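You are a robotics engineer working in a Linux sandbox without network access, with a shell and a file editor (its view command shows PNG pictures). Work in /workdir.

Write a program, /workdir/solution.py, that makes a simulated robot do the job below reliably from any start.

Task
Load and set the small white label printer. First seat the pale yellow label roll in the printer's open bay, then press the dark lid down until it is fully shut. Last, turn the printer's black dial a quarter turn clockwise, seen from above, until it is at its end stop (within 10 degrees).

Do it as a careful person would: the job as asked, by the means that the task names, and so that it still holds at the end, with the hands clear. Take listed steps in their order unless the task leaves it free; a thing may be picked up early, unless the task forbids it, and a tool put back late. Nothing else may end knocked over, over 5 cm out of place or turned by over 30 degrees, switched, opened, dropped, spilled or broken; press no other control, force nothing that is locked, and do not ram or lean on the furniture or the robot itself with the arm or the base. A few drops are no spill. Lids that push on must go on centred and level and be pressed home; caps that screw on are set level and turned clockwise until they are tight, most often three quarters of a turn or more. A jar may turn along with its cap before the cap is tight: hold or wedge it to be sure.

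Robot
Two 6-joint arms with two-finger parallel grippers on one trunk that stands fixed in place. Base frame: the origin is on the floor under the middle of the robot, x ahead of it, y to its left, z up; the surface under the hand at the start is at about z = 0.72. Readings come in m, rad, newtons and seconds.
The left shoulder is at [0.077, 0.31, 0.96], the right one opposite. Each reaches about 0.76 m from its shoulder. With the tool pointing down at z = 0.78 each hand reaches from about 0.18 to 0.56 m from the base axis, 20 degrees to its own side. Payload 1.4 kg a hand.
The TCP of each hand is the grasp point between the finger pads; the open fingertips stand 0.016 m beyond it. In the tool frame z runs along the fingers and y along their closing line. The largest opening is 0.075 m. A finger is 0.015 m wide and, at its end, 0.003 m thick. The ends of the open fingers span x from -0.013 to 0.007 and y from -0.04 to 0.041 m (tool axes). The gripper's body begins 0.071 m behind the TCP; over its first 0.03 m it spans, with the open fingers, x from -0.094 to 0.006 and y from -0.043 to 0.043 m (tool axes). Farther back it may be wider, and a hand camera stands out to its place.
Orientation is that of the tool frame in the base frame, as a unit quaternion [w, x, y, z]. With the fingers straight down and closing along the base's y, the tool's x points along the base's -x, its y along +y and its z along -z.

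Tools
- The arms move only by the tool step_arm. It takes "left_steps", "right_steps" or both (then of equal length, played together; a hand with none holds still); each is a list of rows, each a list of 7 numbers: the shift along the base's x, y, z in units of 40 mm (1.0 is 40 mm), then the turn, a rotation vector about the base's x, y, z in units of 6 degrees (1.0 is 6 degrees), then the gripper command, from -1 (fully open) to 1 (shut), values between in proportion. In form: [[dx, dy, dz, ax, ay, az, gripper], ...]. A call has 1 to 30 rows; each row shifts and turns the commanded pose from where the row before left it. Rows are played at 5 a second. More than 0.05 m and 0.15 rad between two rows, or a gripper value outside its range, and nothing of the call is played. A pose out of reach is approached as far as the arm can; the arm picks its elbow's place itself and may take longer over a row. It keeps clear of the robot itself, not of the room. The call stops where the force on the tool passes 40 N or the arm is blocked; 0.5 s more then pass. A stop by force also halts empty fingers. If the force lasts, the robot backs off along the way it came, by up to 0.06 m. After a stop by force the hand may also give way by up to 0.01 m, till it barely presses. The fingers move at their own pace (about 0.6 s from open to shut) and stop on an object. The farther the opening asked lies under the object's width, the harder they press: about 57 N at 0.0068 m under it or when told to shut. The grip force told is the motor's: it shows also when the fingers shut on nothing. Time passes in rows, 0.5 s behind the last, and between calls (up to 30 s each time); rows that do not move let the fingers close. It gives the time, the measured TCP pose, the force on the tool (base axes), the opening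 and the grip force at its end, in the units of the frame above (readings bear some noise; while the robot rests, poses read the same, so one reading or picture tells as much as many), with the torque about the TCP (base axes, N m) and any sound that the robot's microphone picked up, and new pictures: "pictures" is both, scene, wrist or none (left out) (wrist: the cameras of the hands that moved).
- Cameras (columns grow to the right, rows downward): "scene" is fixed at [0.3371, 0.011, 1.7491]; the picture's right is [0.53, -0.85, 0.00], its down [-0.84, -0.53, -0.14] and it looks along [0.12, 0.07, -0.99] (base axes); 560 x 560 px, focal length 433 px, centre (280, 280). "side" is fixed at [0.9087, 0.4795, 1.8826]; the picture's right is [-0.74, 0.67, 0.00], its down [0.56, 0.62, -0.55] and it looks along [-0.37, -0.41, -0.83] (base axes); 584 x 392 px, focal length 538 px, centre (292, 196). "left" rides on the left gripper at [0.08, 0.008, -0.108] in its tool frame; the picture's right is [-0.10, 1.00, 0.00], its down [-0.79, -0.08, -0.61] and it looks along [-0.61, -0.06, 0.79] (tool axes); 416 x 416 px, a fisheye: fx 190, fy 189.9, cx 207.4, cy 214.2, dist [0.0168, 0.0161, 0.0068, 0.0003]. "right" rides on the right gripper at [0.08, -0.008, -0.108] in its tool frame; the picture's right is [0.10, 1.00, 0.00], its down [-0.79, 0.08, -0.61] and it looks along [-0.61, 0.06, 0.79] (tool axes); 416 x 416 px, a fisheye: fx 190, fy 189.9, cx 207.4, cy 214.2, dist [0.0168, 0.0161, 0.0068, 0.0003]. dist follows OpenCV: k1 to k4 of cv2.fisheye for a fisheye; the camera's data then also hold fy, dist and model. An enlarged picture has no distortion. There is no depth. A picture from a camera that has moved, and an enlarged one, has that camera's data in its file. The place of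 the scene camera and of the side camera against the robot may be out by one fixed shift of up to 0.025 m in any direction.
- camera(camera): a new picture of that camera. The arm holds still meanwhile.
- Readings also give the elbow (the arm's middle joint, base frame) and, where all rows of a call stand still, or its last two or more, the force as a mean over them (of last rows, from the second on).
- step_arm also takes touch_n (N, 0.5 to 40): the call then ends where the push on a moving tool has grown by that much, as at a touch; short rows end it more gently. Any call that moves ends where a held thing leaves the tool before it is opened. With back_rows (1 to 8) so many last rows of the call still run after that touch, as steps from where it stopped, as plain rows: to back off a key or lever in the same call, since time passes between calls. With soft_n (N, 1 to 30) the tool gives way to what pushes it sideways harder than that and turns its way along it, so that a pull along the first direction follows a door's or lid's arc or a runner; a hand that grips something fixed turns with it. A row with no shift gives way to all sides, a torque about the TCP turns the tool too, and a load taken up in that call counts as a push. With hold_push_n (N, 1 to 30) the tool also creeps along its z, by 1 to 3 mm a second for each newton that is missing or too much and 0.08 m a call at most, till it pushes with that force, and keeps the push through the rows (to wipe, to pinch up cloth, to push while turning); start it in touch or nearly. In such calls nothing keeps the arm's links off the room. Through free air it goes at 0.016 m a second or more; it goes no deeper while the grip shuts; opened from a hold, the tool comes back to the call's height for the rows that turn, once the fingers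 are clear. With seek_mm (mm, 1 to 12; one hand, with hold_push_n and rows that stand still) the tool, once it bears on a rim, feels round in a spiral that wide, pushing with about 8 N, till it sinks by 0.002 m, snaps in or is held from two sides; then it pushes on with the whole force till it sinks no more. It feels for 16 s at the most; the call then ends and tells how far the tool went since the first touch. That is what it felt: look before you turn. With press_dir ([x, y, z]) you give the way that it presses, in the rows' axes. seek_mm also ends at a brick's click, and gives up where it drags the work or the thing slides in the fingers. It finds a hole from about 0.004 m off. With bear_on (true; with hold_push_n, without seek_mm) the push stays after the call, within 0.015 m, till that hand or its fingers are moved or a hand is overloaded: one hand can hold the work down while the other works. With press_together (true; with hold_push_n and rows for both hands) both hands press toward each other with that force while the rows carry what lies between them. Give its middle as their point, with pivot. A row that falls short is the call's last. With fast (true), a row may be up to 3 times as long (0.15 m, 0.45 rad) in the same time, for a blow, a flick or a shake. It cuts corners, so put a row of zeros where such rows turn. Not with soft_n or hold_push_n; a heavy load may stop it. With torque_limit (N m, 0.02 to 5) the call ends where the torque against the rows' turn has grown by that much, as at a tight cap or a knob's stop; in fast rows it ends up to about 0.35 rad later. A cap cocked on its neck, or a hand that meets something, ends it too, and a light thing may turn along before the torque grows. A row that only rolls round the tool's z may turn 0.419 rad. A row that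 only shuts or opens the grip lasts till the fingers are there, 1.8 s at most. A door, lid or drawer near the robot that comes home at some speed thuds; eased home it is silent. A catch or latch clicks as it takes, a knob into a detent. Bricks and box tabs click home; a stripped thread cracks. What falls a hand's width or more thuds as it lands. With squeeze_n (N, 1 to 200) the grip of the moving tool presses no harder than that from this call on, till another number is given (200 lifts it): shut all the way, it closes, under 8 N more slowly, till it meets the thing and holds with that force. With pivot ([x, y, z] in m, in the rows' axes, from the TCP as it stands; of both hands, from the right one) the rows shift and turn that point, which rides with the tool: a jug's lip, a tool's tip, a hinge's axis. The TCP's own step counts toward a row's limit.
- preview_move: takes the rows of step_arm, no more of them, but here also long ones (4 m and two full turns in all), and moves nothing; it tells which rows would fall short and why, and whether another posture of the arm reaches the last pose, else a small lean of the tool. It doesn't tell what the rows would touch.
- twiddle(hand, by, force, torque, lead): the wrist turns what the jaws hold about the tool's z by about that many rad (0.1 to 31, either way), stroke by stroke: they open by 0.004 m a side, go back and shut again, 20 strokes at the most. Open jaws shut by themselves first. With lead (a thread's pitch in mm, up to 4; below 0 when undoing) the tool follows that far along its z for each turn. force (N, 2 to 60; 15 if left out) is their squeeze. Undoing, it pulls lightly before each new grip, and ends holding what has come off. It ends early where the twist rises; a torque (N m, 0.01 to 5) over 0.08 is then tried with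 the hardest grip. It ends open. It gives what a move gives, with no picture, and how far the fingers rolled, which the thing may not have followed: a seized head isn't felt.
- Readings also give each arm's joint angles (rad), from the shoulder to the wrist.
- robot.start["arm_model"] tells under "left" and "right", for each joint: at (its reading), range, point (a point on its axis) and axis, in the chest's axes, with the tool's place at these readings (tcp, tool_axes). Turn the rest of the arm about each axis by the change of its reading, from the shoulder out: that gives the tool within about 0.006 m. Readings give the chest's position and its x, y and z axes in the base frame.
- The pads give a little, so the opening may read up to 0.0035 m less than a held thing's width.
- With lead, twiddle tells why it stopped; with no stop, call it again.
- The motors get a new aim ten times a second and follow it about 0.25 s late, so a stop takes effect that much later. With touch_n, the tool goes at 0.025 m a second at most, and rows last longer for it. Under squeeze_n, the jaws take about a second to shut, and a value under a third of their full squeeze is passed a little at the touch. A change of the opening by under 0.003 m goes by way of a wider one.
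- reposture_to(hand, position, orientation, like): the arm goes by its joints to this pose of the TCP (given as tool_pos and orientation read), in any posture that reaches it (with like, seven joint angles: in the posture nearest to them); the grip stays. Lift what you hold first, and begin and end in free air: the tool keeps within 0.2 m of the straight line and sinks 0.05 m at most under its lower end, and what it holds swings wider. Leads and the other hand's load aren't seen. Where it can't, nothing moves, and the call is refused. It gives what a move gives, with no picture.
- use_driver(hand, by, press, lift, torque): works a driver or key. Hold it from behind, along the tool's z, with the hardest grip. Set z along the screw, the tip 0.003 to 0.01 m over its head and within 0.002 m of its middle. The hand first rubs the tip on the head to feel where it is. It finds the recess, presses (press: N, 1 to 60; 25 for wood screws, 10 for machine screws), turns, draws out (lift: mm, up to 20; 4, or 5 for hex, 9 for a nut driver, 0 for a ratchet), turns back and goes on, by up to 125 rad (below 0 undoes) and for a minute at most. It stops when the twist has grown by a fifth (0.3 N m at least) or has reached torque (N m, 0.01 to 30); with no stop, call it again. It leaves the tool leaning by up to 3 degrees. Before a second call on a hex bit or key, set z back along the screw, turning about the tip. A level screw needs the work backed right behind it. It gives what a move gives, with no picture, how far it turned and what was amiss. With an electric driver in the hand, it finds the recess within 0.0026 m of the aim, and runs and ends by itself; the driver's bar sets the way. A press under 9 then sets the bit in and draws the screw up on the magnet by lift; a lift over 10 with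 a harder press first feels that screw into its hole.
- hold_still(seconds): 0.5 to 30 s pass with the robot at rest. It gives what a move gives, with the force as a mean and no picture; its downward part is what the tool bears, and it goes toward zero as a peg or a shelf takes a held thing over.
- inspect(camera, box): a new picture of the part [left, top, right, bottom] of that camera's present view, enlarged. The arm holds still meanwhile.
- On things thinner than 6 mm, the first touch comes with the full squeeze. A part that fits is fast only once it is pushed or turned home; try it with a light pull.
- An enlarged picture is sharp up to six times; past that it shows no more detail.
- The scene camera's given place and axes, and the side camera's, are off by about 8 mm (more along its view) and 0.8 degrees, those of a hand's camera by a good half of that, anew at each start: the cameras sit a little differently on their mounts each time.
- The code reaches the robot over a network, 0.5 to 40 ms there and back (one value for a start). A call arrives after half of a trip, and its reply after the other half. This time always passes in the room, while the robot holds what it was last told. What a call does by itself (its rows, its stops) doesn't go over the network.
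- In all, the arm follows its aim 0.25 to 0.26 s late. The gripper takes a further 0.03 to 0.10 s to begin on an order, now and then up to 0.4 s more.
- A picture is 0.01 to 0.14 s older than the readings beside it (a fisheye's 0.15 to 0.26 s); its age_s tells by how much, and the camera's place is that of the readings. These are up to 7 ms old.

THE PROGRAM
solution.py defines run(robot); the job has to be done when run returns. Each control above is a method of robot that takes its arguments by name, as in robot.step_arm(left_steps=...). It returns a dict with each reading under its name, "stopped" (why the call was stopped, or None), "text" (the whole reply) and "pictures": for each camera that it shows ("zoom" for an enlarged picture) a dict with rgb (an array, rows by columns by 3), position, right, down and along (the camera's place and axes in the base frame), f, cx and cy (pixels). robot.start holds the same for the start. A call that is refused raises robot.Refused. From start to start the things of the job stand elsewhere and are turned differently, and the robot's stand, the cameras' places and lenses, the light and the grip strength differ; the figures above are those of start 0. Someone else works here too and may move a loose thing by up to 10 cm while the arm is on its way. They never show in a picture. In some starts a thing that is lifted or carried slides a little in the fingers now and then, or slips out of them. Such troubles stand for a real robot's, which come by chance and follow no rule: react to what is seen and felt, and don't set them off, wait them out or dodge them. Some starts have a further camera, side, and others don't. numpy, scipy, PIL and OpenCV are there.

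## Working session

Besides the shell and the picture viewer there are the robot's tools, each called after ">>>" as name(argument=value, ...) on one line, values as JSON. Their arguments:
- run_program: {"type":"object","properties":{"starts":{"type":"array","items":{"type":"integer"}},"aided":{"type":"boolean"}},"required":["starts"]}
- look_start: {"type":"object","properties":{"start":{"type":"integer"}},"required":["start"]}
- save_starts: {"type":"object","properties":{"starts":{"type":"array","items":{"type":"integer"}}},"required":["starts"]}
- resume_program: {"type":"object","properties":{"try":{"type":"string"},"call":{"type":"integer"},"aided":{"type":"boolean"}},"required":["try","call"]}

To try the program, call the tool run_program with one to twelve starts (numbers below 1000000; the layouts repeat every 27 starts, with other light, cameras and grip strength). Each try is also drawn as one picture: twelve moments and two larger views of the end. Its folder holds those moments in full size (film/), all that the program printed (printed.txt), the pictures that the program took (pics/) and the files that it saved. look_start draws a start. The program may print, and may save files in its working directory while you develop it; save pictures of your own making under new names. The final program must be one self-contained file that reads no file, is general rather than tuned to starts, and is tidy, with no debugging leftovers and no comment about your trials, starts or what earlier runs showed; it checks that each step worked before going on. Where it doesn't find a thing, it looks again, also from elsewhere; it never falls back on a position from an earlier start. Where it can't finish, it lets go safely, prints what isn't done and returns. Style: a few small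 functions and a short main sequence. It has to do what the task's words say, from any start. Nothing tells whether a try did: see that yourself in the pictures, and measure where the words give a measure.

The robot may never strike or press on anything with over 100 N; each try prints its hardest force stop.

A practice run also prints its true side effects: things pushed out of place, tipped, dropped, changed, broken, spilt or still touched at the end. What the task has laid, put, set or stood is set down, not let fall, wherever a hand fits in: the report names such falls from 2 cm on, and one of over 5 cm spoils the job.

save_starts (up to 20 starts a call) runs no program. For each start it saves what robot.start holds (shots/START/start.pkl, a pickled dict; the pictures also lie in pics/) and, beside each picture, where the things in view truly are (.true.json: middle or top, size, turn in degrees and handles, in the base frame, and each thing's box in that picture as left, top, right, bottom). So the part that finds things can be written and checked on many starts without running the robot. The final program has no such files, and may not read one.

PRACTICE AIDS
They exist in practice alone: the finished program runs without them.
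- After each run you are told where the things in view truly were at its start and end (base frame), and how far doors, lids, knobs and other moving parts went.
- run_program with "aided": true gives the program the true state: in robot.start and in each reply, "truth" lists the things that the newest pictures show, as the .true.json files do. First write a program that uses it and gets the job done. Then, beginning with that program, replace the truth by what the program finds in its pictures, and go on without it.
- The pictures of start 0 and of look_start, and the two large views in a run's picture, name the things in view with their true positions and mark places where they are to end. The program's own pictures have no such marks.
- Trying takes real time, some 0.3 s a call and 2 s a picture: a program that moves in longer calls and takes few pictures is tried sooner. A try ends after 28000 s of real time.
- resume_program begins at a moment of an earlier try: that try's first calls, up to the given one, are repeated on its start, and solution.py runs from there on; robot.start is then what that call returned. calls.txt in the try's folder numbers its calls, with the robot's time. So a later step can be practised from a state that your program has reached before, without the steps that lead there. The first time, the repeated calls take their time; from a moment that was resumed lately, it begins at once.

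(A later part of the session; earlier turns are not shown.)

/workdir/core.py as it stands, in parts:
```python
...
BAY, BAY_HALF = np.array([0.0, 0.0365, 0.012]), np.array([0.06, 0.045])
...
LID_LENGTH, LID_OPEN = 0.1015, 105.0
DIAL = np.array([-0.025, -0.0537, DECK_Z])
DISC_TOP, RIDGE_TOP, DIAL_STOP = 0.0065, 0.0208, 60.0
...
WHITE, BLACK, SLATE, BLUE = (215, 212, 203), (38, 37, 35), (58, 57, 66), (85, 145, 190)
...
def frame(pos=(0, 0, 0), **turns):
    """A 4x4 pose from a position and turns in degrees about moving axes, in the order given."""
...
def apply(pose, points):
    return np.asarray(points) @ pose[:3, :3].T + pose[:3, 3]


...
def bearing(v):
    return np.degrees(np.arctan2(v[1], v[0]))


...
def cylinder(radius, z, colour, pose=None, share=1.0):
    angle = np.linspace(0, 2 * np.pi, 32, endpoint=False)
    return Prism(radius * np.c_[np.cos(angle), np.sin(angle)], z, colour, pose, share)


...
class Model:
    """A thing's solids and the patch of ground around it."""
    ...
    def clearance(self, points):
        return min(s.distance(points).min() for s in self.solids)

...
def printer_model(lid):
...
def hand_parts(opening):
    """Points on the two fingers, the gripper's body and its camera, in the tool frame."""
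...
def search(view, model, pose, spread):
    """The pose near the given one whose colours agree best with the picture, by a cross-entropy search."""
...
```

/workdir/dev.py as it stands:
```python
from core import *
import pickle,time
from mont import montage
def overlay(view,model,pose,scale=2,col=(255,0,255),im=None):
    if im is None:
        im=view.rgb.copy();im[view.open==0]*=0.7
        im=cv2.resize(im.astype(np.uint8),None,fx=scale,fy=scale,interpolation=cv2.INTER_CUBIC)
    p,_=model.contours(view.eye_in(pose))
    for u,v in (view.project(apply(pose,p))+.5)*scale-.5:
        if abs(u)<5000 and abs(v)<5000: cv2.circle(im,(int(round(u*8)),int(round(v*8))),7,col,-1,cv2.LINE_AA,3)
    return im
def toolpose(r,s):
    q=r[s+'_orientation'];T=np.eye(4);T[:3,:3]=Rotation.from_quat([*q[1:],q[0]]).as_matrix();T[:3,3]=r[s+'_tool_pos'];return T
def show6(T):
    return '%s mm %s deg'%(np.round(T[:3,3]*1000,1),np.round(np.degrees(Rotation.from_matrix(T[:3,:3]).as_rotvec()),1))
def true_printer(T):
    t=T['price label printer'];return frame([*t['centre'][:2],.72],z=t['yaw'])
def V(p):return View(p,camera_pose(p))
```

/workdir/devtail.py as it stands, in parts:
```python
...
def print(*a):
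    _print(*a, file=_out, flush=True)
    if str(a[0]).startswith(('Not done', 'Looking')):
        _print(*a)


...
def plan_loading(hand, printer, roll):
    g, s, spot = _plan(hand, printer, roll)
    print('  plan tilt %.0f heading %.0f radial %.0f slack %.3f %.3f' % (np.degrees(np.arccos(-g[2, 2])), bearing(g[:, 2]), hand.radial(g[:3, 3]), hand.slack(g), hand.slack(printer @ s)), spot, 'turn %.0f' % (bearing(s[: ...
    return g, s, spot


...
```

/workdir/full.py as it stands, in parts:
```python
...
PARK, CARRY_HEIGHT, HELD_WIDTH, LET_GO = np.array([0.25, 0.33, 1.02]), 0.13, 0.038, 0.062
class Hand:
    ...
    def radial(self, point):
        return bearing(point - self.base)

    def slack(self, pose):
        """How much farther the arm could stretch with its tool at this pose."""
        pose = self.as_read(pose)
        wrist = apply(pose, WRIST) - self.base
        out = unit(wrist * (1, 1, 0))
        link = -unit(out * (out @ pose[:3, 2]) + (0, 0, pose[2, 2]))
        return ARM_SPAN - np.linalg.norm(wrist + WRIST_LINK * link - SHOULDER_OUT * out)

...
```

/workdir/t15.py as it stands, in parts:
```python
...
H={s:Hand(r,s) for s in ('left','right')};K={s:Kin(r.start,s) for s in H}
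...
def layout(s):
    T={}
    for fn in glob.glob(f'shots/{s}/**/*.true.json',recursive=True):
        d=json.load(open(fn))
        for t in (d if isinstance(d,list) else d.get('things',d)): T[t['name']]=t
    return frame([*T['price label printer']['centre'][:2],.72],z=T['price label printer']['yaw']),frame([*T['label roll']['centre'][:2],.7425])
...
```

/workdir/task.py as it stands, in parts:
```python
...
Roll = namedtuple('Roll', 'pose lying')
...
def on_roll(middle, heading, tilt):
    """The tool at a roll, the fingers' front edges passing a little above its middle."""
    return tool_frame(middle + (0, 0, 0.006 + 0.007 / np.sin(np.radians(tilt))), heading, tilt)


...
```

```bash
cd /workdir; cat t15.py; cat t14.py; cat kin.py; ls; ls runs 2>/dev/null | head -50
```

```text
import pickle,glob,json,sys
from full import *
from kin import Kin
class R: pass
r=R();r.start=pickle.load(open('shots/0/start.pkl','rb'))
H={s:Hand(r,s) for s in ('left','right')};K={s:Kin(r.start,s) for s in H}
def joints(s,pose):
    q,e=K[s].ik(pose[:3,3],pose[:3,:3],margin=0);k=K[s]
    m=np.minimum(q-k.rng[k.idx,0],k.rng[k.idx,1]-q)
    return q,e,m
def layout(s):
    T={}
    for fn in glob.glob(f'shots/{s}/**/*.true.json',recursive=True):
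        d=json.load(open(fn))
        for t in (d if isinstance(d,list) else d.get('things',d)): T[t['name']]=t
    return frame([*T['price label printer']['centre'][:2],.72],z=T['price label printer']['yaw']),frame([*T['label roll']['centre'][:2],.7425])
if __name__=='__main__':
  hand=H['left']
  for s in (0,2,4,6,7,9,10,15):
    printer,roll=layout(s)
    above = apply(printer, DIAL + (0, 0, 0.05))
    tilt = max(range(20, 46), key=lambda t: min(hand.slack(tool_frame(above, hand.radial(above), t)), 0.035))
    def on_dial(angle, height=0.0):
        tip = apply(printer, DIAL + (0, 0, DISC_TOP + 0.007 + height))
        leans = sorted(range(-30, 31), key=abs)
        poses = [with_tip_at(tip, tool_frame(tip, bearing(printer[:, 1]) - angle, tilt, lean)) for lean in leans]
        return hand.first_in_reach(poses, 0.025)
    for a in (-30,68):
        p=on_dial(a);q,e,m=joints('left',p)
        print(s,'tilt',tilt,'a',a,'lean %.0f'%np.degrees(np.arcsin(p[2,1])),np.round(q,2),'e %.4f'%e,'margin',np.round(m.min(),2),m.argmin())
from dev import *
import sys
data=pickle.load(open('dials.pkl','rb'))
def model(r=0.0137,w=0.0027,l=0.0126,dt=0.0065,rt=0.0208,ms=4,f=0.00185,fs=8,bs=16):
    return Model([cylinder(r, (0, dt), (52,52,50), share=6),
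                  box((-w, w), (-l, l), (dt, rt), (32, 32, 30), share=bs),
                  box((-f, f), (-0.0117, 0.0117), (rt, rt + 4e-4), (76, 76, 74), share=fs),
                  box((-0.001, 0.001), (0.0023, 0.0113), (rt + 4e-4, rt + 8e-4), (240,240,235), share=ms)],
                 cylinder(0.02, (-0.001, 0), (190, 188, 180), share=8), step=0.001)
for kw in eval(sys.argv[1]):
    m=model(**kw);E=[];E2=[];Q=[];L=[]
    for d,k,pic,pr,true in data:
        v=V(pic);h=bearing(pr[:,0])
        p,q=find(v,m,grid(apply(pr,DIAL),0.003,0.001),h-np.arange(-65,70,5),[.002]*3+[0,0,.08],1)
        p2=search(v,m,p,[.0007]*3+[0,0,.08])
        E.append(wrap(h-bearing(p[:,0]))-true);E2.append(wrap(h-bearing(p2[:,0]))-true);Q.append(q);L.append(likeness_at(v,m,p2))
    print(kw,'fit %.1f %.1f'%(np.std(E),np.abs(E).max()),'search %.1f %.1f'%(np.std(E2),np.abs(E2).max()),np.round(E2).astype(int),'q %.2f l %.2f'%(min(Q),min(L)),flush=True)
import numpy as np,pickle
from scipy.spatial.transform import Rotation as Rot
from scipy.optimize import least_squares
D=pickle.load(open('/workdir/shots/0/start.pkl','rb'))
class Kin:
    def __init__(s,start,side):
        m=start['arm_model'][side]
        s.at=np.array(m['at']);s.rng=np.array(m['range']);s.pt=np.array(m['point'])+start['chest position'];s.ax=np.array(m['axis'])
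        s.tcp=np.array(m['tcp'])+start['chest position'];s.R=Rot.from_matrix(np.array(m['tool_axes']).T).as_matrix()
        s.idx=[0,1,3,4,5,6]
    def fk(s,q,jac=False):
        R=np.eye(3);t=np.zeros(3);P=[];A=[]
        for k,i in enumerate(s.idx):
            p=R@s.pt[i]+t;a=R@s.ax[i];a=a/np.linalg.norm(a)
            P.append(p);A.append(a)
            Q=Rot.from_rotvec(a*(q[k]-s.at[i])).as_matrix()
            R=Q@R;t=Q@(t-p)+p
        x=R@s.tcp+t
        if jac:
            J=np.array([np.r_[np.cross(a,x-p),a] for p,a in zip(P,A)]).T
            return x,R@s.R,J,P
        return x,R@s.R
    def ik(s,x,R,q=None,margin=0.05):
        lo=s.rng[s.idx,0]+margin;hi=s.rng[s.idx,1]-margin
        q=s.at[s.idx].copy() if q is None else q.copy()
        for it in range(80):
            p,Q,J,P=s.fk(q,True)
            e=np.r_[x-p,0.2*Rot.from_matrix(R@Q.T).as_rotvec()]
            if np.linalg.norm(e)<2e-4:break
            J[3:]*=0.2
            dq=J.T@np.linalg.solve(J@J.T+1e-4*np.eye(6),e)
            q=np.clip(q+dq*min(1,0.3/np.abs(dq).max()),lo,hi)
        return q,np.linalg.norm(e)
def ori(head,tilt,lean=0):
    R0=np.diag([-1.,1,-1])
    return (Rot.from_euler('z',head,degrees=True)*Rot.from_euler('y',-tilt,degrees=True)*Rot.from_euler('x',lean,degrees=True)).as_matrix()@R0
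if __name__=='__main__':
    K={s:Kin(D,s) for s in ('left','right')}
    def mintilt(k,x,head,emax=2.75):
        q=None
        for t in range(0,80,2):
            q,e=k.ik(np.array(x),ori(head,t))
            if e<1e-3 and q[2]<emax:return t,q
        return None,None
    for s in K:
        k=K[s]
        for el in (1.65,2.4,2.6,2.7,2.8,2.9,3.0):
            q=k.at[k.idx].copy();q[2]=el
            P=k.fk(q,True)[3];print(s,el,np.linalg.norm(P[3]-P[1]))
    for name,x in (('bay',[.571,-.076,.765]),('bayfar',[.606,-.112,.765]),('bay3',[.606,-.041,.765]),('roll',[.571,.151,.75]),('rollfar',[.705,.166,.75]),('dial',[.525,.005,.795]),('dialfar',[.56,-.031,.795]),('lid',[.631,-.135,.89])):
        for s in K:
            b=K[s].pt[0];rad=np.degrees(np.arctan2(x[1]-b[1],x[0]-b[0]))
            print(name,s,'r=%.3f'%np.hypot(x[1]-b[1],x[0]-b[0]),'radial %.0f'%rad,[(h,mintilt(K[s],x,rad+h)[0]) for h in (-110,-90,-60,-30,0,30,60,90,110)])
a.txt
ba.py
build.sh
clear.py
core.py
dev.py
devtail.py
dials.pkl
exp1.py
exp2.py
exp3.py
fingerpar.pkl
fm.py
full.py
hand.py
hand_old.py
kin.py
mont.py
pics
runs
shots
solution.py
start0
t1.py
t10.py
t11.py
t12.py
t13.py
t14.py
t15.py
t2.py
t3.py
t4.py
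t5.py
t6.py
t7.py
t8.py
t8b.py
t9.py
tab.py
task.py
v
vis.py
zm.py
003_start3
004_start3
005_start15
005_start3
006_start0
007_start0
008_start0
009_start0
009_start4
010_start1
010_start13
010_start15
010_start2
010_start5
010_start6
010_start7
010_start9
011_start15
011_start2
011_start9
012_start10
012_start16
012_start19
012_start4
012_start8
012_start9
```

```bash
cd /workdir; export OMP_NUM_THREADS=1 OPENBLAS_NUM_THREADS=1; cat > t16.py <<'EOF'
from t15 import *
import time
for s in range(40):
    printer,roll=layout(s)
    st=pickle.load(open(f'shots/{s}/start.pkl','rb'))
    out=[]
    for side in ('left','right'):
        hand=H[side]
        try:
            g,seat,spot=plan_loading(hand,printer,Roll(roll,False))
            out.append('%s tilt %.0f h %.0f(rad %.0f) sl %.3f %.3f'%(side[0],np.degrees(np.arccos(-g[2,2])),bearing(g[:,2]),hand.radial(g[:3,3]),hand.slack(g),hand.slack(printer@seat)))
        except Trouble as e: out.append(side[0]+' none')
    rp=apply(np.linalg.inv(printer),roll[:3,3])
    print(s,np.round(printer[:2,3],3),'%.0f'%bearing(printer[:,0]),np.round(roll[:2,3],3),np.round(rp[:2],3),'side' in st['pictures'],out,flush=True)
EOF
python t16.py
```

```text
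0 [ 0.546 -0.05 ] -135 [0.571 0.151] [-0.16  -0.124] True ['l tilt 40 h -16(rad -16) sl 0.124 0.020', 'r tilt 50 h 41(rad 41) sl 0.010 0.021']
1 [ 0.546 -0.05 ] -135 [0.577 0.112] [-0.136 -0.093] True ['l tilt 40 h -20(rad -20) sl 0.106 0.020', 'r tilt 46 h 24(rad 39) sl 0.012 0.018']
2 [ 0.581 -0.015] -135 [0.705 0.166] [-0.216 -0.04 ] True ['l tilt 44 h -12(rad -12) sl 0.012 0.020', 'r none']
3 [ 0.546 -0.05 ] -135 [0.614 0.219] [-0.238 -0.142] True ['l tilt 40 h -8(rad -8) sl 0.096 0.020', 'r none']
4 [ 0.546 -0.121] -135 [0.567 0.134] [-0.195 -0.165] True ['l tilt 52 h -18(rad -18) sl 0.164 0.009', 'r tilt 46 h 41(rad 41) sl 0.011 0.059']
5 [ 0.546 -0.05 ] -135 [0.596 0.19 ] [-0.205 -0.134] True ['l tilt 40 h -12(rad -12) sl 0.109 0.020', 'r none']
6 [ 0.51  -0.086] -135 [0.531 0.1  ] [-0.146 -0.117] True ['l tilt 38 h -23(rad -23) sl 0.137 0.019', 'r tilt 36 h 40(rad 40) sl 0.023 0.059']
7 [ 0.51  -0.015] -135 [0.516 0.17 ] [-0.135 -0.127] True ['l tilt 32 h -16(rad -16) sl 0.150 0.038', 'r tilt 44 h 46(rad 46) sl 0.016 0.020']
8 [ 0.546 -0.05 ] -135 [0.642 0.243] [-0.275 -0.139] True ['l tilt 40 h -6(rad -6) sl 0.072 0.020', 'r none']
9 [ 0.581 -0.086] -135 [0.527 0.053] [-0.06  -0.136] True ['l tilt 52 h -28(rad -28) sl 0.169 0.006', 'r tilt 38 h -8(rad 37) sl 0.029 0.011']
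10 [ 0.475 -0.051] -135 [0.588 0.148] [-0.221 -0.061] True ['l tilt 32 h -16(rad -16) sl 0.075 0.044', 'r tilt 54 h 25(rad 40) sl 0.006 0.075']
11 [ 0.546 -0.05 ] -135 [0.564 0.233] [-0.213 -0.187] True ['l tilt 40 h -8(rad -8) sl 0.148 0.020', 'r none']
12 [ 0.546 -0.051] -135 [0.567 0.236] [-0.218 -0.188] True ['l tilt 40 h -7(rad -7) sl 0.145 0.019', 'r none']
13 [ 0.546 -0.05 ] -135 [0.575 0.072] [-0.107 -0.066] True ['l tilt 38 h 21(rad -24) sl 0.051 0.012', 'r tilt 38 h 51(rad 36) sl 0.010 0.021']
14 [ 0.475 -0.05 ] -135 [0.537 0.145] [-0.182 -0.094] True ['l tilt 32 h -18(rad -18) sl 0.123 0.044', 'r tilt 42 h 43(rad 43) sl 0.011 0.069']
15 [0.546 0.02 ] -135 [0.584 0.157] [-0.124 -0.07 ] True ['l tilt 32 h -0(rad -15) sl 0.079 0.025', 'r none']
16 [ 0.51  -0.086] -135 [0.438 0.117] [-0.093 -0.194] True ['l tilt 38 h -26(rad -26) sl 0.229 0.019', 'r tilt 32 h 48(rad 48) sl 0.062 0.053']
17 [ 0.546 -0.05 ] -135 [0.591 0.181] [-0.195 -0.132] True ['l tilt 40 h -13(rad -13) sl 0.112 0.020', 'r none']
18 [ 0.546 -0.05 ] -135 [0.602 0.199] [-0.216 -0.136] True ['l tilt 40 h -11(rad -11) sl 0.105 0.020', 'r none']
19 [ 0.581 -0.015] -135 [0.623 0.114] [-0.121 -0.062] True ['l tilt 42 h -63(rad -18) sl 0.032 0.013', 'r none']
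20 [ 0.51  -0.015] -135 [0.616 0.223] [-0.243 -0.093] True ['l tilt 32 h -8(rad -8) sl 0.064 0.038', 'r none']
21 [ 0.546 -0.05 ] -135 [0.585 0.254] [-0.243 -0.187] True ['l tilt 40 h -5(rad -5) sl 0.129 0.020', 'r none']
22 [0.546 0.02 ] -135 [0.58  0.282] [-0.209 -0.161] True ['l tilt 32 h -2(rad -2) sl 0.104 0.025', 'r none']
23 [ 0.51  -0.015] -135 [0.657 0.214] [-0.266 -0.058] True ['l tilt 32 h -8(rad -8) sl 0.022 0.038', 'r none']
24 [ 0.51  -0.086] -135 [0.59  0.122] [-0.204 -0.091] True ['l tilt 38 h -19(rad -19) sl 0.090 0.019', 'r tilt 50 h 24(rad 39) sl 0.009 0.072']
25 [ 0.51  -0.015] -135 [0.496 0.258] [-0.183 -0.203] True ['l tilt 32 h -6(rad -6) sl 0.187 0.038', 'r tilt 56 h 52(rad 52) sl 0.001 0.024']
26 [ 0.475 -0.05 ] -135 [0.573 0.204] [-0.249 -0.11 ] True ['l tilt 32 h -11(rad -11) sl 0.103 0.044', 'r none']
27 [ 0.546 -0.05 ] -135 [0.571 0.151] [-0.16  -0.124] True ['l tilt 40 h -16(rad -16) sl 0.124 0.020', 'r tilt 50 h 41(rad 41) sl 0.010 0.021']
28 [ 0.546 -0.05 ] -135 [0.577 0.112] [-0.136 -0.093] True ['l tilt 40 h -20(rad -20) sl 0.106 0.020', 'r tilt 46 h 24(rad 39) sl 0.012 0.018']
29 [ 0.581 -0.015] -135 [0.705 0.166] [-0.216 -0.04 ] True ['l tilt 44 h -12(rad -12) sl 0.012 0.020', 'r none']
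30 [ 0.546 -0.05 ] -135 [0.614 0.219] [-0.238 -0.142] True ['l tilt 40 h -8(rad -8) sl 0.096 0.020', 'r none']
31 [ 0.546 -0.121] -135 [0.567 0.134] [-0.195 -0.165] True ['l tilt 52 h -18(rad -18) sl 0.164 0.009', 'r tilt 46 h 41(rad 41) sl 0.011 0.059']
32 [ 0.546 -0.05 ] -135 [0.596 0.19 ] [-0.205 -0.134] True ['l tilt 40 h -12(rad -12) sl 0.109 0.020', 'r none']
33 [ 0.51  -0.086] -135 [0.531 0.1  ] [-0.146 -0.117] True ['l tilt 38 h -23(rad -23) sl 0.137 0.019', 'r tilt 36 h 40(rad 40) sl 0.023 0.059']
34 [ 0.51  -0.015] -135 [0.516 0.17 ] [-0.135 -0.127] True ['l tilt 32 h -16(rad -16) sl 0.150 0.038', 'r tilt 44 h 46(rad 46) sl 0.016 0.020']
35 [ 0.546 -0.05 ] -135 [0.642 0.243] [-0.275 -0.139] True ['l tilt 40 h -6(rad -6) sl 0.072 0.020', 'r none']
36 [ 0.581 -0.086] -135 [0.527 0.053] [-0.06  -0.136] True ['l tilt 52 h -28(rad -28) sl 0.169 0.006', 'r tilt 38 h -8(rad 37) sl 0.029 0.011']
37 [ 0.475 -0.05 ] -135 [0.588 0.148] [-0.22 -0.06] True ['l tilt 32 h -16(rad -16) sl 0.075 0.044', 'r tilt 54 h 25(rad 40) sl 0.006 0.074']
38 [ 0.546 -0.05 ] -135 [0.564 0.233] [-0.213 -0.187] True ['l tilt 40 h -8(rad -8) sl 0.148 0.020', 'r none']
39 [ 0.546 -0.05 ] -135 [0.567 0.236] [-0.217 -0.187] True ['l tilt 40 h -7(rad -7) sl 0.145 0.020', 'r none']
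```

```bash
cd /workdir; ls runs/012_start4; cut -c1-230 runs/012_start4/log.txt | head -60
```

```text
calls.txt
film
film.png
fit00.jpg
fit01.jpg
fit02.jpg
fit03.jpg
fit04.jpg
fit05.jpg
fit06.jpg
fit07.jpg
fit08.jpg
fit09.jpg
fit10.jpg
fit11.jpg
fits.pkl
log.txt
pics
printed.txt
solution.py
   mv l t 3.5 [0.2527 0.331  1.02  ] err [2.7 1.  0. ] [ 0.2  0.2 -0.1] lag [0 0 0 0 0 0] F [2.6 0.7 1.7] M [ 0.05 -0.01 -0.02] w 0.0752 0.1 slack 0.144  
   mv r t 5.6 [ 0.2522 -0.3317  1.0201] err [ 2.2 -1.7  0.1] [-0.3 -0.2 -0.2] lag [0 0 0 0 0 0] F [ 3.2 -0.5  1.5] M [ 0.   -0.02  0.  ] w 0.0749 0.2 slack 0.145  
   TRUE scene [(' roll', [0.567, 0.134, 0.742], 117.0, 0), ('l lid', 105.0), (' dial', -30.0)]
  find#0 printer q 0.71 [ 0.5577 -0.108   0.7308] yaw -135.1 nh 18 f 665 cpu 6.1
  overview#1 scene [ 0.5572 -0.1075  0.7392] yaw -135.1 LID 1.06 2.75
  find#2 roll q 0.02 [ 0.5714 -0.1193  0.773 ] yaw 0.0 nh 1 f 1882 cpu 1.2
  find#3 roll q 0.77 [0.5779 0.1497 0.7632] yaw 0.0 nh 1 f 665 cpu 1.9
SURVEY read_roll (array([-0.1961, -0.1676,  0.0225]), 135, False)
   mv l t 22.3 [ 0.5131 -0.0612  0.8981] err [0.7 1.3 6.1] [-0.1 -0.4  0.6] lag [0 0 0 0 0 0] F [-5.7  4.8  0.1] M [-0.01 -0.03  0.06] w 0.0752 0.0 slack 0.053  
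   TRUE left [(' roll', [0.567, 0.134, 0.742], 117.0, 0), ('l lid', 105.0), (' dial', -30.0), ('inter', [0.546, -0.121, 0.759], -135.0, 0)]
  find#4 printer q 0.67 [ 0.5439 -0.1456  0.7382] yaw -137.9 nh 1 f 190 cpu 2.2
  sighted [ 0.54   -0.1316  0.72  ] dz -0.0109 skew [-2.7  5.  -1.2]
  plan tilt 46 heading -19 radial -19 slack 0.164 0.009 [0.     0.0395 0.0345] turn 0
   mv l t 28.3 [0.5593 0.125  0.8731] err [-1.4 -0.6 -5.1] [ 0.3  0.6 -0.4] lag [0 0 0 0 0 0] F [ 3.  -1.  -0.9] M [ 0.02  0.03 -0.03] w 0.0752 0.1 slack 0.146  
   TRUE left [(' roll', [0.567, 0.134, 0.742], 117.0, 0), ('l lid', 105.0), (' dial', -30.0), ('inter', [0.546, -0.121, 0.759], -135.0, 0)]
  find#5 roll q 0.66 [0.565  0.1325 0.7451] yaw 0.0 nh 1 f 190 cpu 1.9
  plan tilt 46 heading -18 radial -18 slack 0.163 0.009 [0.     0.0395 0.0345] turn 0
   mv l t 33.0 [0.5655 0.1302 0.8172] err [ 0.5 -2.3  6.3] [-0.2 -0.8 -0.3] lag [0 0 0 0 0 0] F [ 0.1 -1.3  1.1] M [0.03 0.02 0.  ] w 0.0752 0.1 slack 0.160  
   TRUE left [(' roll', [0.567, 0.134, 0.742], 117.0, 0), ('l lid', 105.0), (' dial', -30.0), ('inter', [0.546, -0.121, 0.759], -135.0, 0)]
  find#6 roll q 0.65 [0.5649 0.1336 0.7443] yaw 0.0 nh 1 f 190 cpu 1.2
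  plan tilt 46 heading -18 radial -18 slack 0.163 0.009 [0.     0.0395 0.0345] turn 0
   mv l t 37.0 [0.5645 0.1312 0.7671] err [-0.4 -2.4  7.1] [-0.2 -0.5 -0.2] lag [0 0 0 0 0 0] F [-2.2 -0.1  2.5] M [ 0.    0.03 -0.01] w 0.0752 0.1 slack 0.164  
   mv l t 38.2 [0.563  0.1331 0.7585] err [-1.9 -0.5 -1.5] [0.1 0.1 0. ] lag [ 0  2 -6  0  0  0] F [-3.8  0.3  0.6] M [0.04 0.02 0.01] w 0.0752 0.1 slack 0.164  
   TRUE left [(' roll', [0.567, 0.134, 0.742], 117.0, 0), ('l lid', 105.0), (' dial', -30.0), ('inter', [0.546, -0.121, 0.759], -135.0, 0)]
  find#7 roll q 0.33 [0.5651 0.1333 0.7445] yaw -0.0 nh 1 f 190 cpu 0.5
   mv l t 40.7 [0.5632 0.1336 0.7586] err [-1.7  0.  -1.4] [-0.1  0.4 -0.1] lag [ 0  2 -6  0  0  0] F [-2.1  0.2  1.8] M [ 0.05  0.04 -0.01] w 0.0506 57.8 slack 0.163  
   mv l t 42.6 [0.5766 0.1298 0.8037] err [ -6.4   1.8 -19.1] [ 0.6  2.3 -0.1] lag [ 0  2 -6  0  0  0] F [ 2.7 -1.1 -2.7] M [ 0.   -0.03 -0.03] w 0.0506 57.9 slack 0.163  
   mv l t 46.1 [ 0.5474 -0.137   0.8761] err [-2.8  4.9 -4.1] [0.6 0.5 0.6] lag [0 0 0 0 0 0] F [-9.7  8.6 -2. ] M [-0.05 -0.04  0.05] w 0.0506 57.9 slack 0.023  
   TRUE left [(' roll', [0.554, -0.129, 0.856], 91.0, 1), ('l lid', 105.0), (' dial', -30.0), ('inter', [0.546, -0.121, 0.759], -135.0, 0)]
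  held#8 share 0.94 [-2.1  1.8  1.   1.7  1.2 -0.1]
  held#9 share 0.94 [-2.1  1.8  1.   1.7  1.2 -0.1]
  held#10 share 0.89 [-0.7  0.3  0.2  0.2 -0.2  0. ]
  find#11 printer q 0.55 [ 0.5404 -0.1299  0.7242] yaw -134.5 nh 1 f 190 cpu 1.3
  sighted [ 0.5406 -0.1327  0.72  ] dz -0.0150 skew [-1.8  4.2 -1.3]
   mv l t 49.3 [ 0.5653 -0.1555  0.8443] err [-3.5  5.8 -3.3] [ 0.9  1.1 -0. ] lag [0 0 0 0 0 0] F [-7.   5.8 -1. ] M [0.01 0.03 0.  ] w 0.0506 57.7 slack 0.020  
   mv l t 50.5 [ 0.5694 -0.1618  0.8488] err [ 0.6 -0.5  1.2] [-0.  -0.1 -0.1] lag [ 3 -5  3 -1 -1  0] F [-4.5  4.7  0.1] M [ 0.03 -0.01 -0.01] w 0.0506 58.2 slack 0.018  
   mv l t 51.8 [ 0.5735 -0.1671  0.8235] err [ 4.7 -5.8 15.9] [-1.8 -1.5 -0.1] lag [ 3 -5  3 -1 -1  0] F [-7.6  8.1  1.7] M [-0.13 -0.08 -0.05] w 0.0506 58.0 slack 0.002  
   mv l t 53.0 [ 0.5725 -0.1655  0.8082] err [ 3.7 -4.2  0.6] [-0.9 -1.2  0.1] lag [ -1   0 -10   1   0   0] F [-2.2  1.5 -0.2] M [-0.04  0.    0.06] w 0.0506 58.0 slack 0.002  
   mv l t 53.8 [ 0.5654 -0.1577  0.7777] err [0. 0. 0.] [0. 0. 0.] lag [0 0 0 0 0 0] F [10.6 -9.5 -2.9] M [0.03 0.04 0.01] w 0.0506 58.2 slack 0.004 stopped in row 2 (left hand): the force on the tool passed its limit at 40 N (the
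Looking again: stopped in row 2 (left hand): the force on the tool passed its limit at 40 N (the readings are from after the stop); the commanded pose is now the measured one
   mv l t 55.5 [ 0.5614 -0.1535  0.796 ] err [0. 0. 0.] [0. 0. 0.] lag [0 0 0 0 0 0] F [ 3.6 -4.2 -2.2] M [0.05 0.06 0.01] w 0.0506 57.9 slack 0.003 stopped in row 6 (left hand): the force on the tool passed its limit at 40 N (the
Not done: seating the roll, shutting the lid, turning the dial (stopped in row 6 (left hand): the force on the tool passed its limit at 40 N (the readings are from after the stop); the commanded pose is now the measured one)
```

```bash
cd /workdir; cat > t17.py <<'EOF'
import re,glob,sys
import numpy as np
for f in sorted(glob.glob('runs/%s*/log.txt'%sys.argv[1])):
    L=[]
    for l in open(f):
        m=re.search(r'mv (\w) t ([\d.]+).*F \[([^\]]*)\].*slack ([-\d.]+) (.*)',l)
        if m: L.append((float(m[4]),np.linalg.norm([float(x) for x in m[3].split()]),m[1],float(m[2]),m[5][:20]))
    print(f,[(a,round(b),c,d,e.strip()) for a,b,c,d,e in sorted(L)[:4]])
    print('   ',[l.strip()[:60] for l in open(f) if 'plan' in l][-1:])
EOF
python t17.py 01[12]
```

```text
runs/011_start15/log.txt [(0.017, 10, 'l', 107.2, ''), (0.02, 9, 'l', 106.1, ''), (0.021, 1, 'l', 246.8, ''), (0.021, 4, 'l', 244.7, '')]
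    ['plan tilt 32 heading -12 radial -12 slack 0.033 0.030 [0.   ']
runs/011_start2/log.txt [(0.016, 7, 'l', 47.1, ''), (0.017, 6, 'l', 45.2, ''), (0.018, 6, 'l', 42.7, ''), (0.018, 8, 'l', 41.5, '')]
    ['plan tilt 44 heading -12 radial -12 slack 0.017 0.026 [0.   ']
runs/011_start9/log.txt [(0.003, 1, 'l', 54.2, ''), (0.004, 3, 'l', 62.1, ''), (0.005, 1, 'l', 55.4, ''), (0.005, 1, 'l', 56.5, '')]
    ['plan tilt 52 heading -28 radial -28 slack 0.168 0.005 [0.   ']
runs/012_start10/log.txt [(0.036, 5, 'l', 157.9, ''), (0.037, 6, 'l', 155.7, ''), (0.037, 7, 'l', 153.8, ''), (0.037, 7, 'r', 86.4, '')]
    ['plan tilt 32 heading -16 radial -16 slack 0.087 0.056 [0.   ']
runs/012_start16/log.txt [(0.02, 5, 'l', 47.3, ''), (0.023, 5, 'l', 48.6, ''), (0.024, 2, 'l', 49.7, ''), (0.024, 3, 'l', 56.5, '')]
    ['plan tilt 38 heading -26 radial -26 slack 0.233 0.021 [0.   ']
runs/012_start19/log.txt [(0.016, 8, 'l', 99.7, ''), (0.017, 9, 'l', 98.3, ''), (0.018, 0, 'l', 107.1, ''), (0.018, 2, 'l', 103.2, '')]
    ['plan tilt 42 heading 12 radial -18 slack 0.055 0.015 [0.    ']
runs/012_start4/log.txt [(0.002, 3, 'l', 53.0, ''), (0.002, 11, 'l', 51.8, ''), (0.003, 6, 'l', 55.5, 'stopped in row 6 (le'), (0.004, 15, 'l', 53.8, 'stopped in row 2 (le')]
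    ['plan tilt 46 heading -18 radial -18 slack 0.163 0.009 [0.   ']
runs/012_start8/log.txt [(0.016, 2, 'l', 52.6, ''), (0.016, 4, 'l', 54.0, ''), (0.019, 2, 'l', 55.1, ''), (0.019, 3, 'l', 57.4, '')]
    ['plan tilt 36 heading -5 radial -5 slack 0.072 0.017 [0.     ']
runs/012_start9/log.txt [(0.003, 3, 'l', 63.2, ''), (0.003, 14, 'l', 53.9, ''), (0.004, 1, 'l', 55.0, ''), (0.004, 3, 'l', 51.6, '')]
    ['plan tilt 52 heading -28 radial -28 slack 0.168 0.005 [0.   ']
```

```bash
cd /workdir; export OMP_NUM_THREADS=1 OPENBLAS_NUM_THREADS=1; cat > t18.py <<'EOF'
from t15 import *
obstacles = Model([*printer_model(LID_OPEN).solids, cylinder(0.0136, (0, RIDGE_TOP), BLACK, frame(DIAL))])
def clear(pose,opening):
    points = apply(pose, np.vstack(hand_parts(opening)))
    points = np.vstack([points, points + (0, 0, 0.04)])
    return min(obstacles.clearance(points), points[:, 2].min())
C={}
for tilt in range(20,57,2):
  for turn in range(-20,21,5):
    for back in (0,0.003,0.006,0.009):
      for side in (-0.01,-0.005,0,0.005,0.01):
        seat=on_roll(BAY+(side,back,0.0225),90+turn,tilt)
        C[tilt,turn,back,side]=(seat,clear(seat,LET_GO))
for tilt in range(20,57,4):
    print(tilt,[ '%.1f'%(1000*max(C[tilt,turn,b,s][1] for b in (0,0.003,0.006,0.009) for s in (-0.01,-0.005,0,0.005,0.01))) for turn in range(-20,21,5)],[ '%.1f'%(1000*C[tilt,0,b,0][1]) for b in (0,0.003,0.006,0.009)])
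for s in (0,2,4,6,7,9,10,15):
    printer,roll=layout(s)
    for side in H:
        h=H[side]
        best=sorted(((min(c,h.slack(printer@seat)/2.5,0.012),k,round(c,4),round(h.slack(printer@seat),3)) for k,(seat,c) in C.items()),reverse=True)[0]
        print(s,np.round(printer[:2,3],3),side,'%.4f'%best[0],best[1:])
EOF
python t18.py
```

```text
20 ['-2.0', '-2.0', '-1.7', '-1.8', '0.9', '-1.8', '-1.7', '-2.0', '-2.0'] ['-1.8', '-2.4', '-2.0', '0.9']
24 ['-2.0', '-1.5', '-2.1', '-1.7', '-0.3', '-1.7', '-2.1', '-1.5', '-2.0'] ['-0.3', '-1.8', '-1.4', '-1.5']
28 ['-1.9', '-1.6', '-1.8', '1.6', '6.1', '1.6', '-1.8', '-1.6', '-1.9'] ['6.1', '3.2', '0.3', '-2.4']
32 ['-2.0', '0.6', '4.3', '8.4', '10.2', '8.4', '4.3', '0.6', '-2.0'] ['10.2', '10.0', '7.1', '4.2']
36 ['2.7', '4.5', '8.3', '6.6', '8.8', '6.6', '8.3', '4.5', '2.7'] ['8.8', '8.8', '8.8', '8.8']
40 ['2.8', '5.6', '6.9', '5.3', '7.0', '5.3', '6.9', '5.6', '2.8'] ['7.0', '7.0', '7.0', '7.0']
44 ['2.2', '3.5', '4.9', '4.3', '5.6', '4.3', '4.9', '3.5', '2.2'] ['5.6', '5.6', '5.6', '5.6']
48 ['-1.2', '0.8', '2.2', '3.4', '4.3', '3.4', '2.2', '0.8', '-1.2'] ['2.3', '4.3', '4.3', '4.3']
52 ['-1.4', '-0.9', '-0.3', '0.9', '3.6', '0.9', '-0.3', '-0.9', '-1.4'] ['-0.3', '0.3', '2.6', '3.6']
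56 ['-1.3', '-2.0', '-1.3', '-1.3', '0.3', '-1.3', '-1.3', '-2.0', '-1.3'] ['-2.0', '-2.3', '-1.3', '0.3']
0 [ 0.546 -0.05 ] left 0.0070 ((40, 0, 0, 0), np.float64(0.007), np.float64(0.02))
0 [ 0.546 -0.05 ] right 0.0083 ((36, 10, 0.003, -0.005), np.float64(0.0083), np.float64(0.022))
2 [ 0.581 -0.015] left 0.0063 ((42, 0, 0, 0), np.float64(0.0065), np.float64(0.016))
2 [ 0.581 -0.015] right 0.0022 ((44, 20, 0.009, -0.005), np.float64(0.0022), np.float64(0.008))
4 [ 0.546 -0.121] left 0.0036 ((52, 0, 0.009, 0), np.float64(0.0036), np.float64(0.009))
4 [ 0.546 -0.121] right 0.0102 ((32, 0, 0, 0), np.float64(0.0102), np.float64(0.039))
6 [ 0.51  -0.086] left 0.0075 ((38, 0, 0, 0), np.float64(0.0077), np.float64(0.019))
6 [ 0.51  -0.086] right 0.0102 ((32, 0, 0, 0), np.float64(0.0102), np.float64(0.053))
7 [ 0.51  -0.015] left 0.0102 ((32, 0, 0, 0), np.float64(0.0102), np.float64(0.038))
7 [ 0.51  -0.015] right 0.0083 ((32, 5, 0, 0), np.float64(0.0084), np.float64(0.021))
9 [ 0.581 -0.086] left 0.0024 ((52, 0, 0.006, 0), np.float64(0.0026), np.float64(0.006))
9 [ 0.581 -0.086] right 0.0069 ((40, 10, 0.006, -0.005), np.float64(0.0069), np.float64(0.018))
10 [ 0.475 -0.051] left 0.0102 ((32, 0, 0, 0), np.float64(0.0102), np.float64(0.044))
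10 [ 0.475 -0.051] right 0.0102 ((32, 0, 0, 0), np.float64(0.0102), np.float64(0.062))
15 [0.546 0.02 ] left 0.0101 ((32, 0, 0, 0), np.float64(0.0102), np.float64(0.025))
15 [0.546 0.02 ] right 0.0030 ((42, 20, 0.009, -0.005), np.float64(0.003), np.float64(0.009))
```

>>> look_start(start=4)

```text
time: 0.0
left_tool_pos: [0.2836, 0.428, 0.9988]
left_orientation: [-0.004, 0.0, 1.0, 0.005]
left_force: [-0.6, -0.4, 0.1]
left_torque: [0.03, 0.01, 0.04]
left_gripper_width: 0.0752
left_grasp_force: 0.0
left_joint angles: [-0.44, 0.098, 0.0, 1.651, 1.398, 1.583, -0.44]
left_elbow: [0.1028, 0.3203, 1.2242]
right_tool_pos: [0.284, -0.1753, 1.0024]
right_orientation: [0.0, 0.001, 1.0, 0.003]
right_force: [0.2, -0.6, 0.5]
right_torque: [-0.05, -0.01, -0.01]
right_gripper_width: 0.0749
right_grasp_force: 0.0
right_joint angles: [0.431, 0.087, 0.0, 1.646, 1.405, 1.566, 0.433]
right_elbow: [0.0996, -0.2827, 1.2201]
chest position: [0.0001, -0.0002, 0.96]
chest axes: [[1.0, 0.0002, 0.0], [-0.0002, 1.0, 0.0], [0.0, 0.0, 1.0]]
pictures: runs/013_start4/pics/000_scene.png, runs/013_start4/pics/000_right.png, runs/013_start4/pics/000_left.png, runs/013_start4/pics/000_side.png
```

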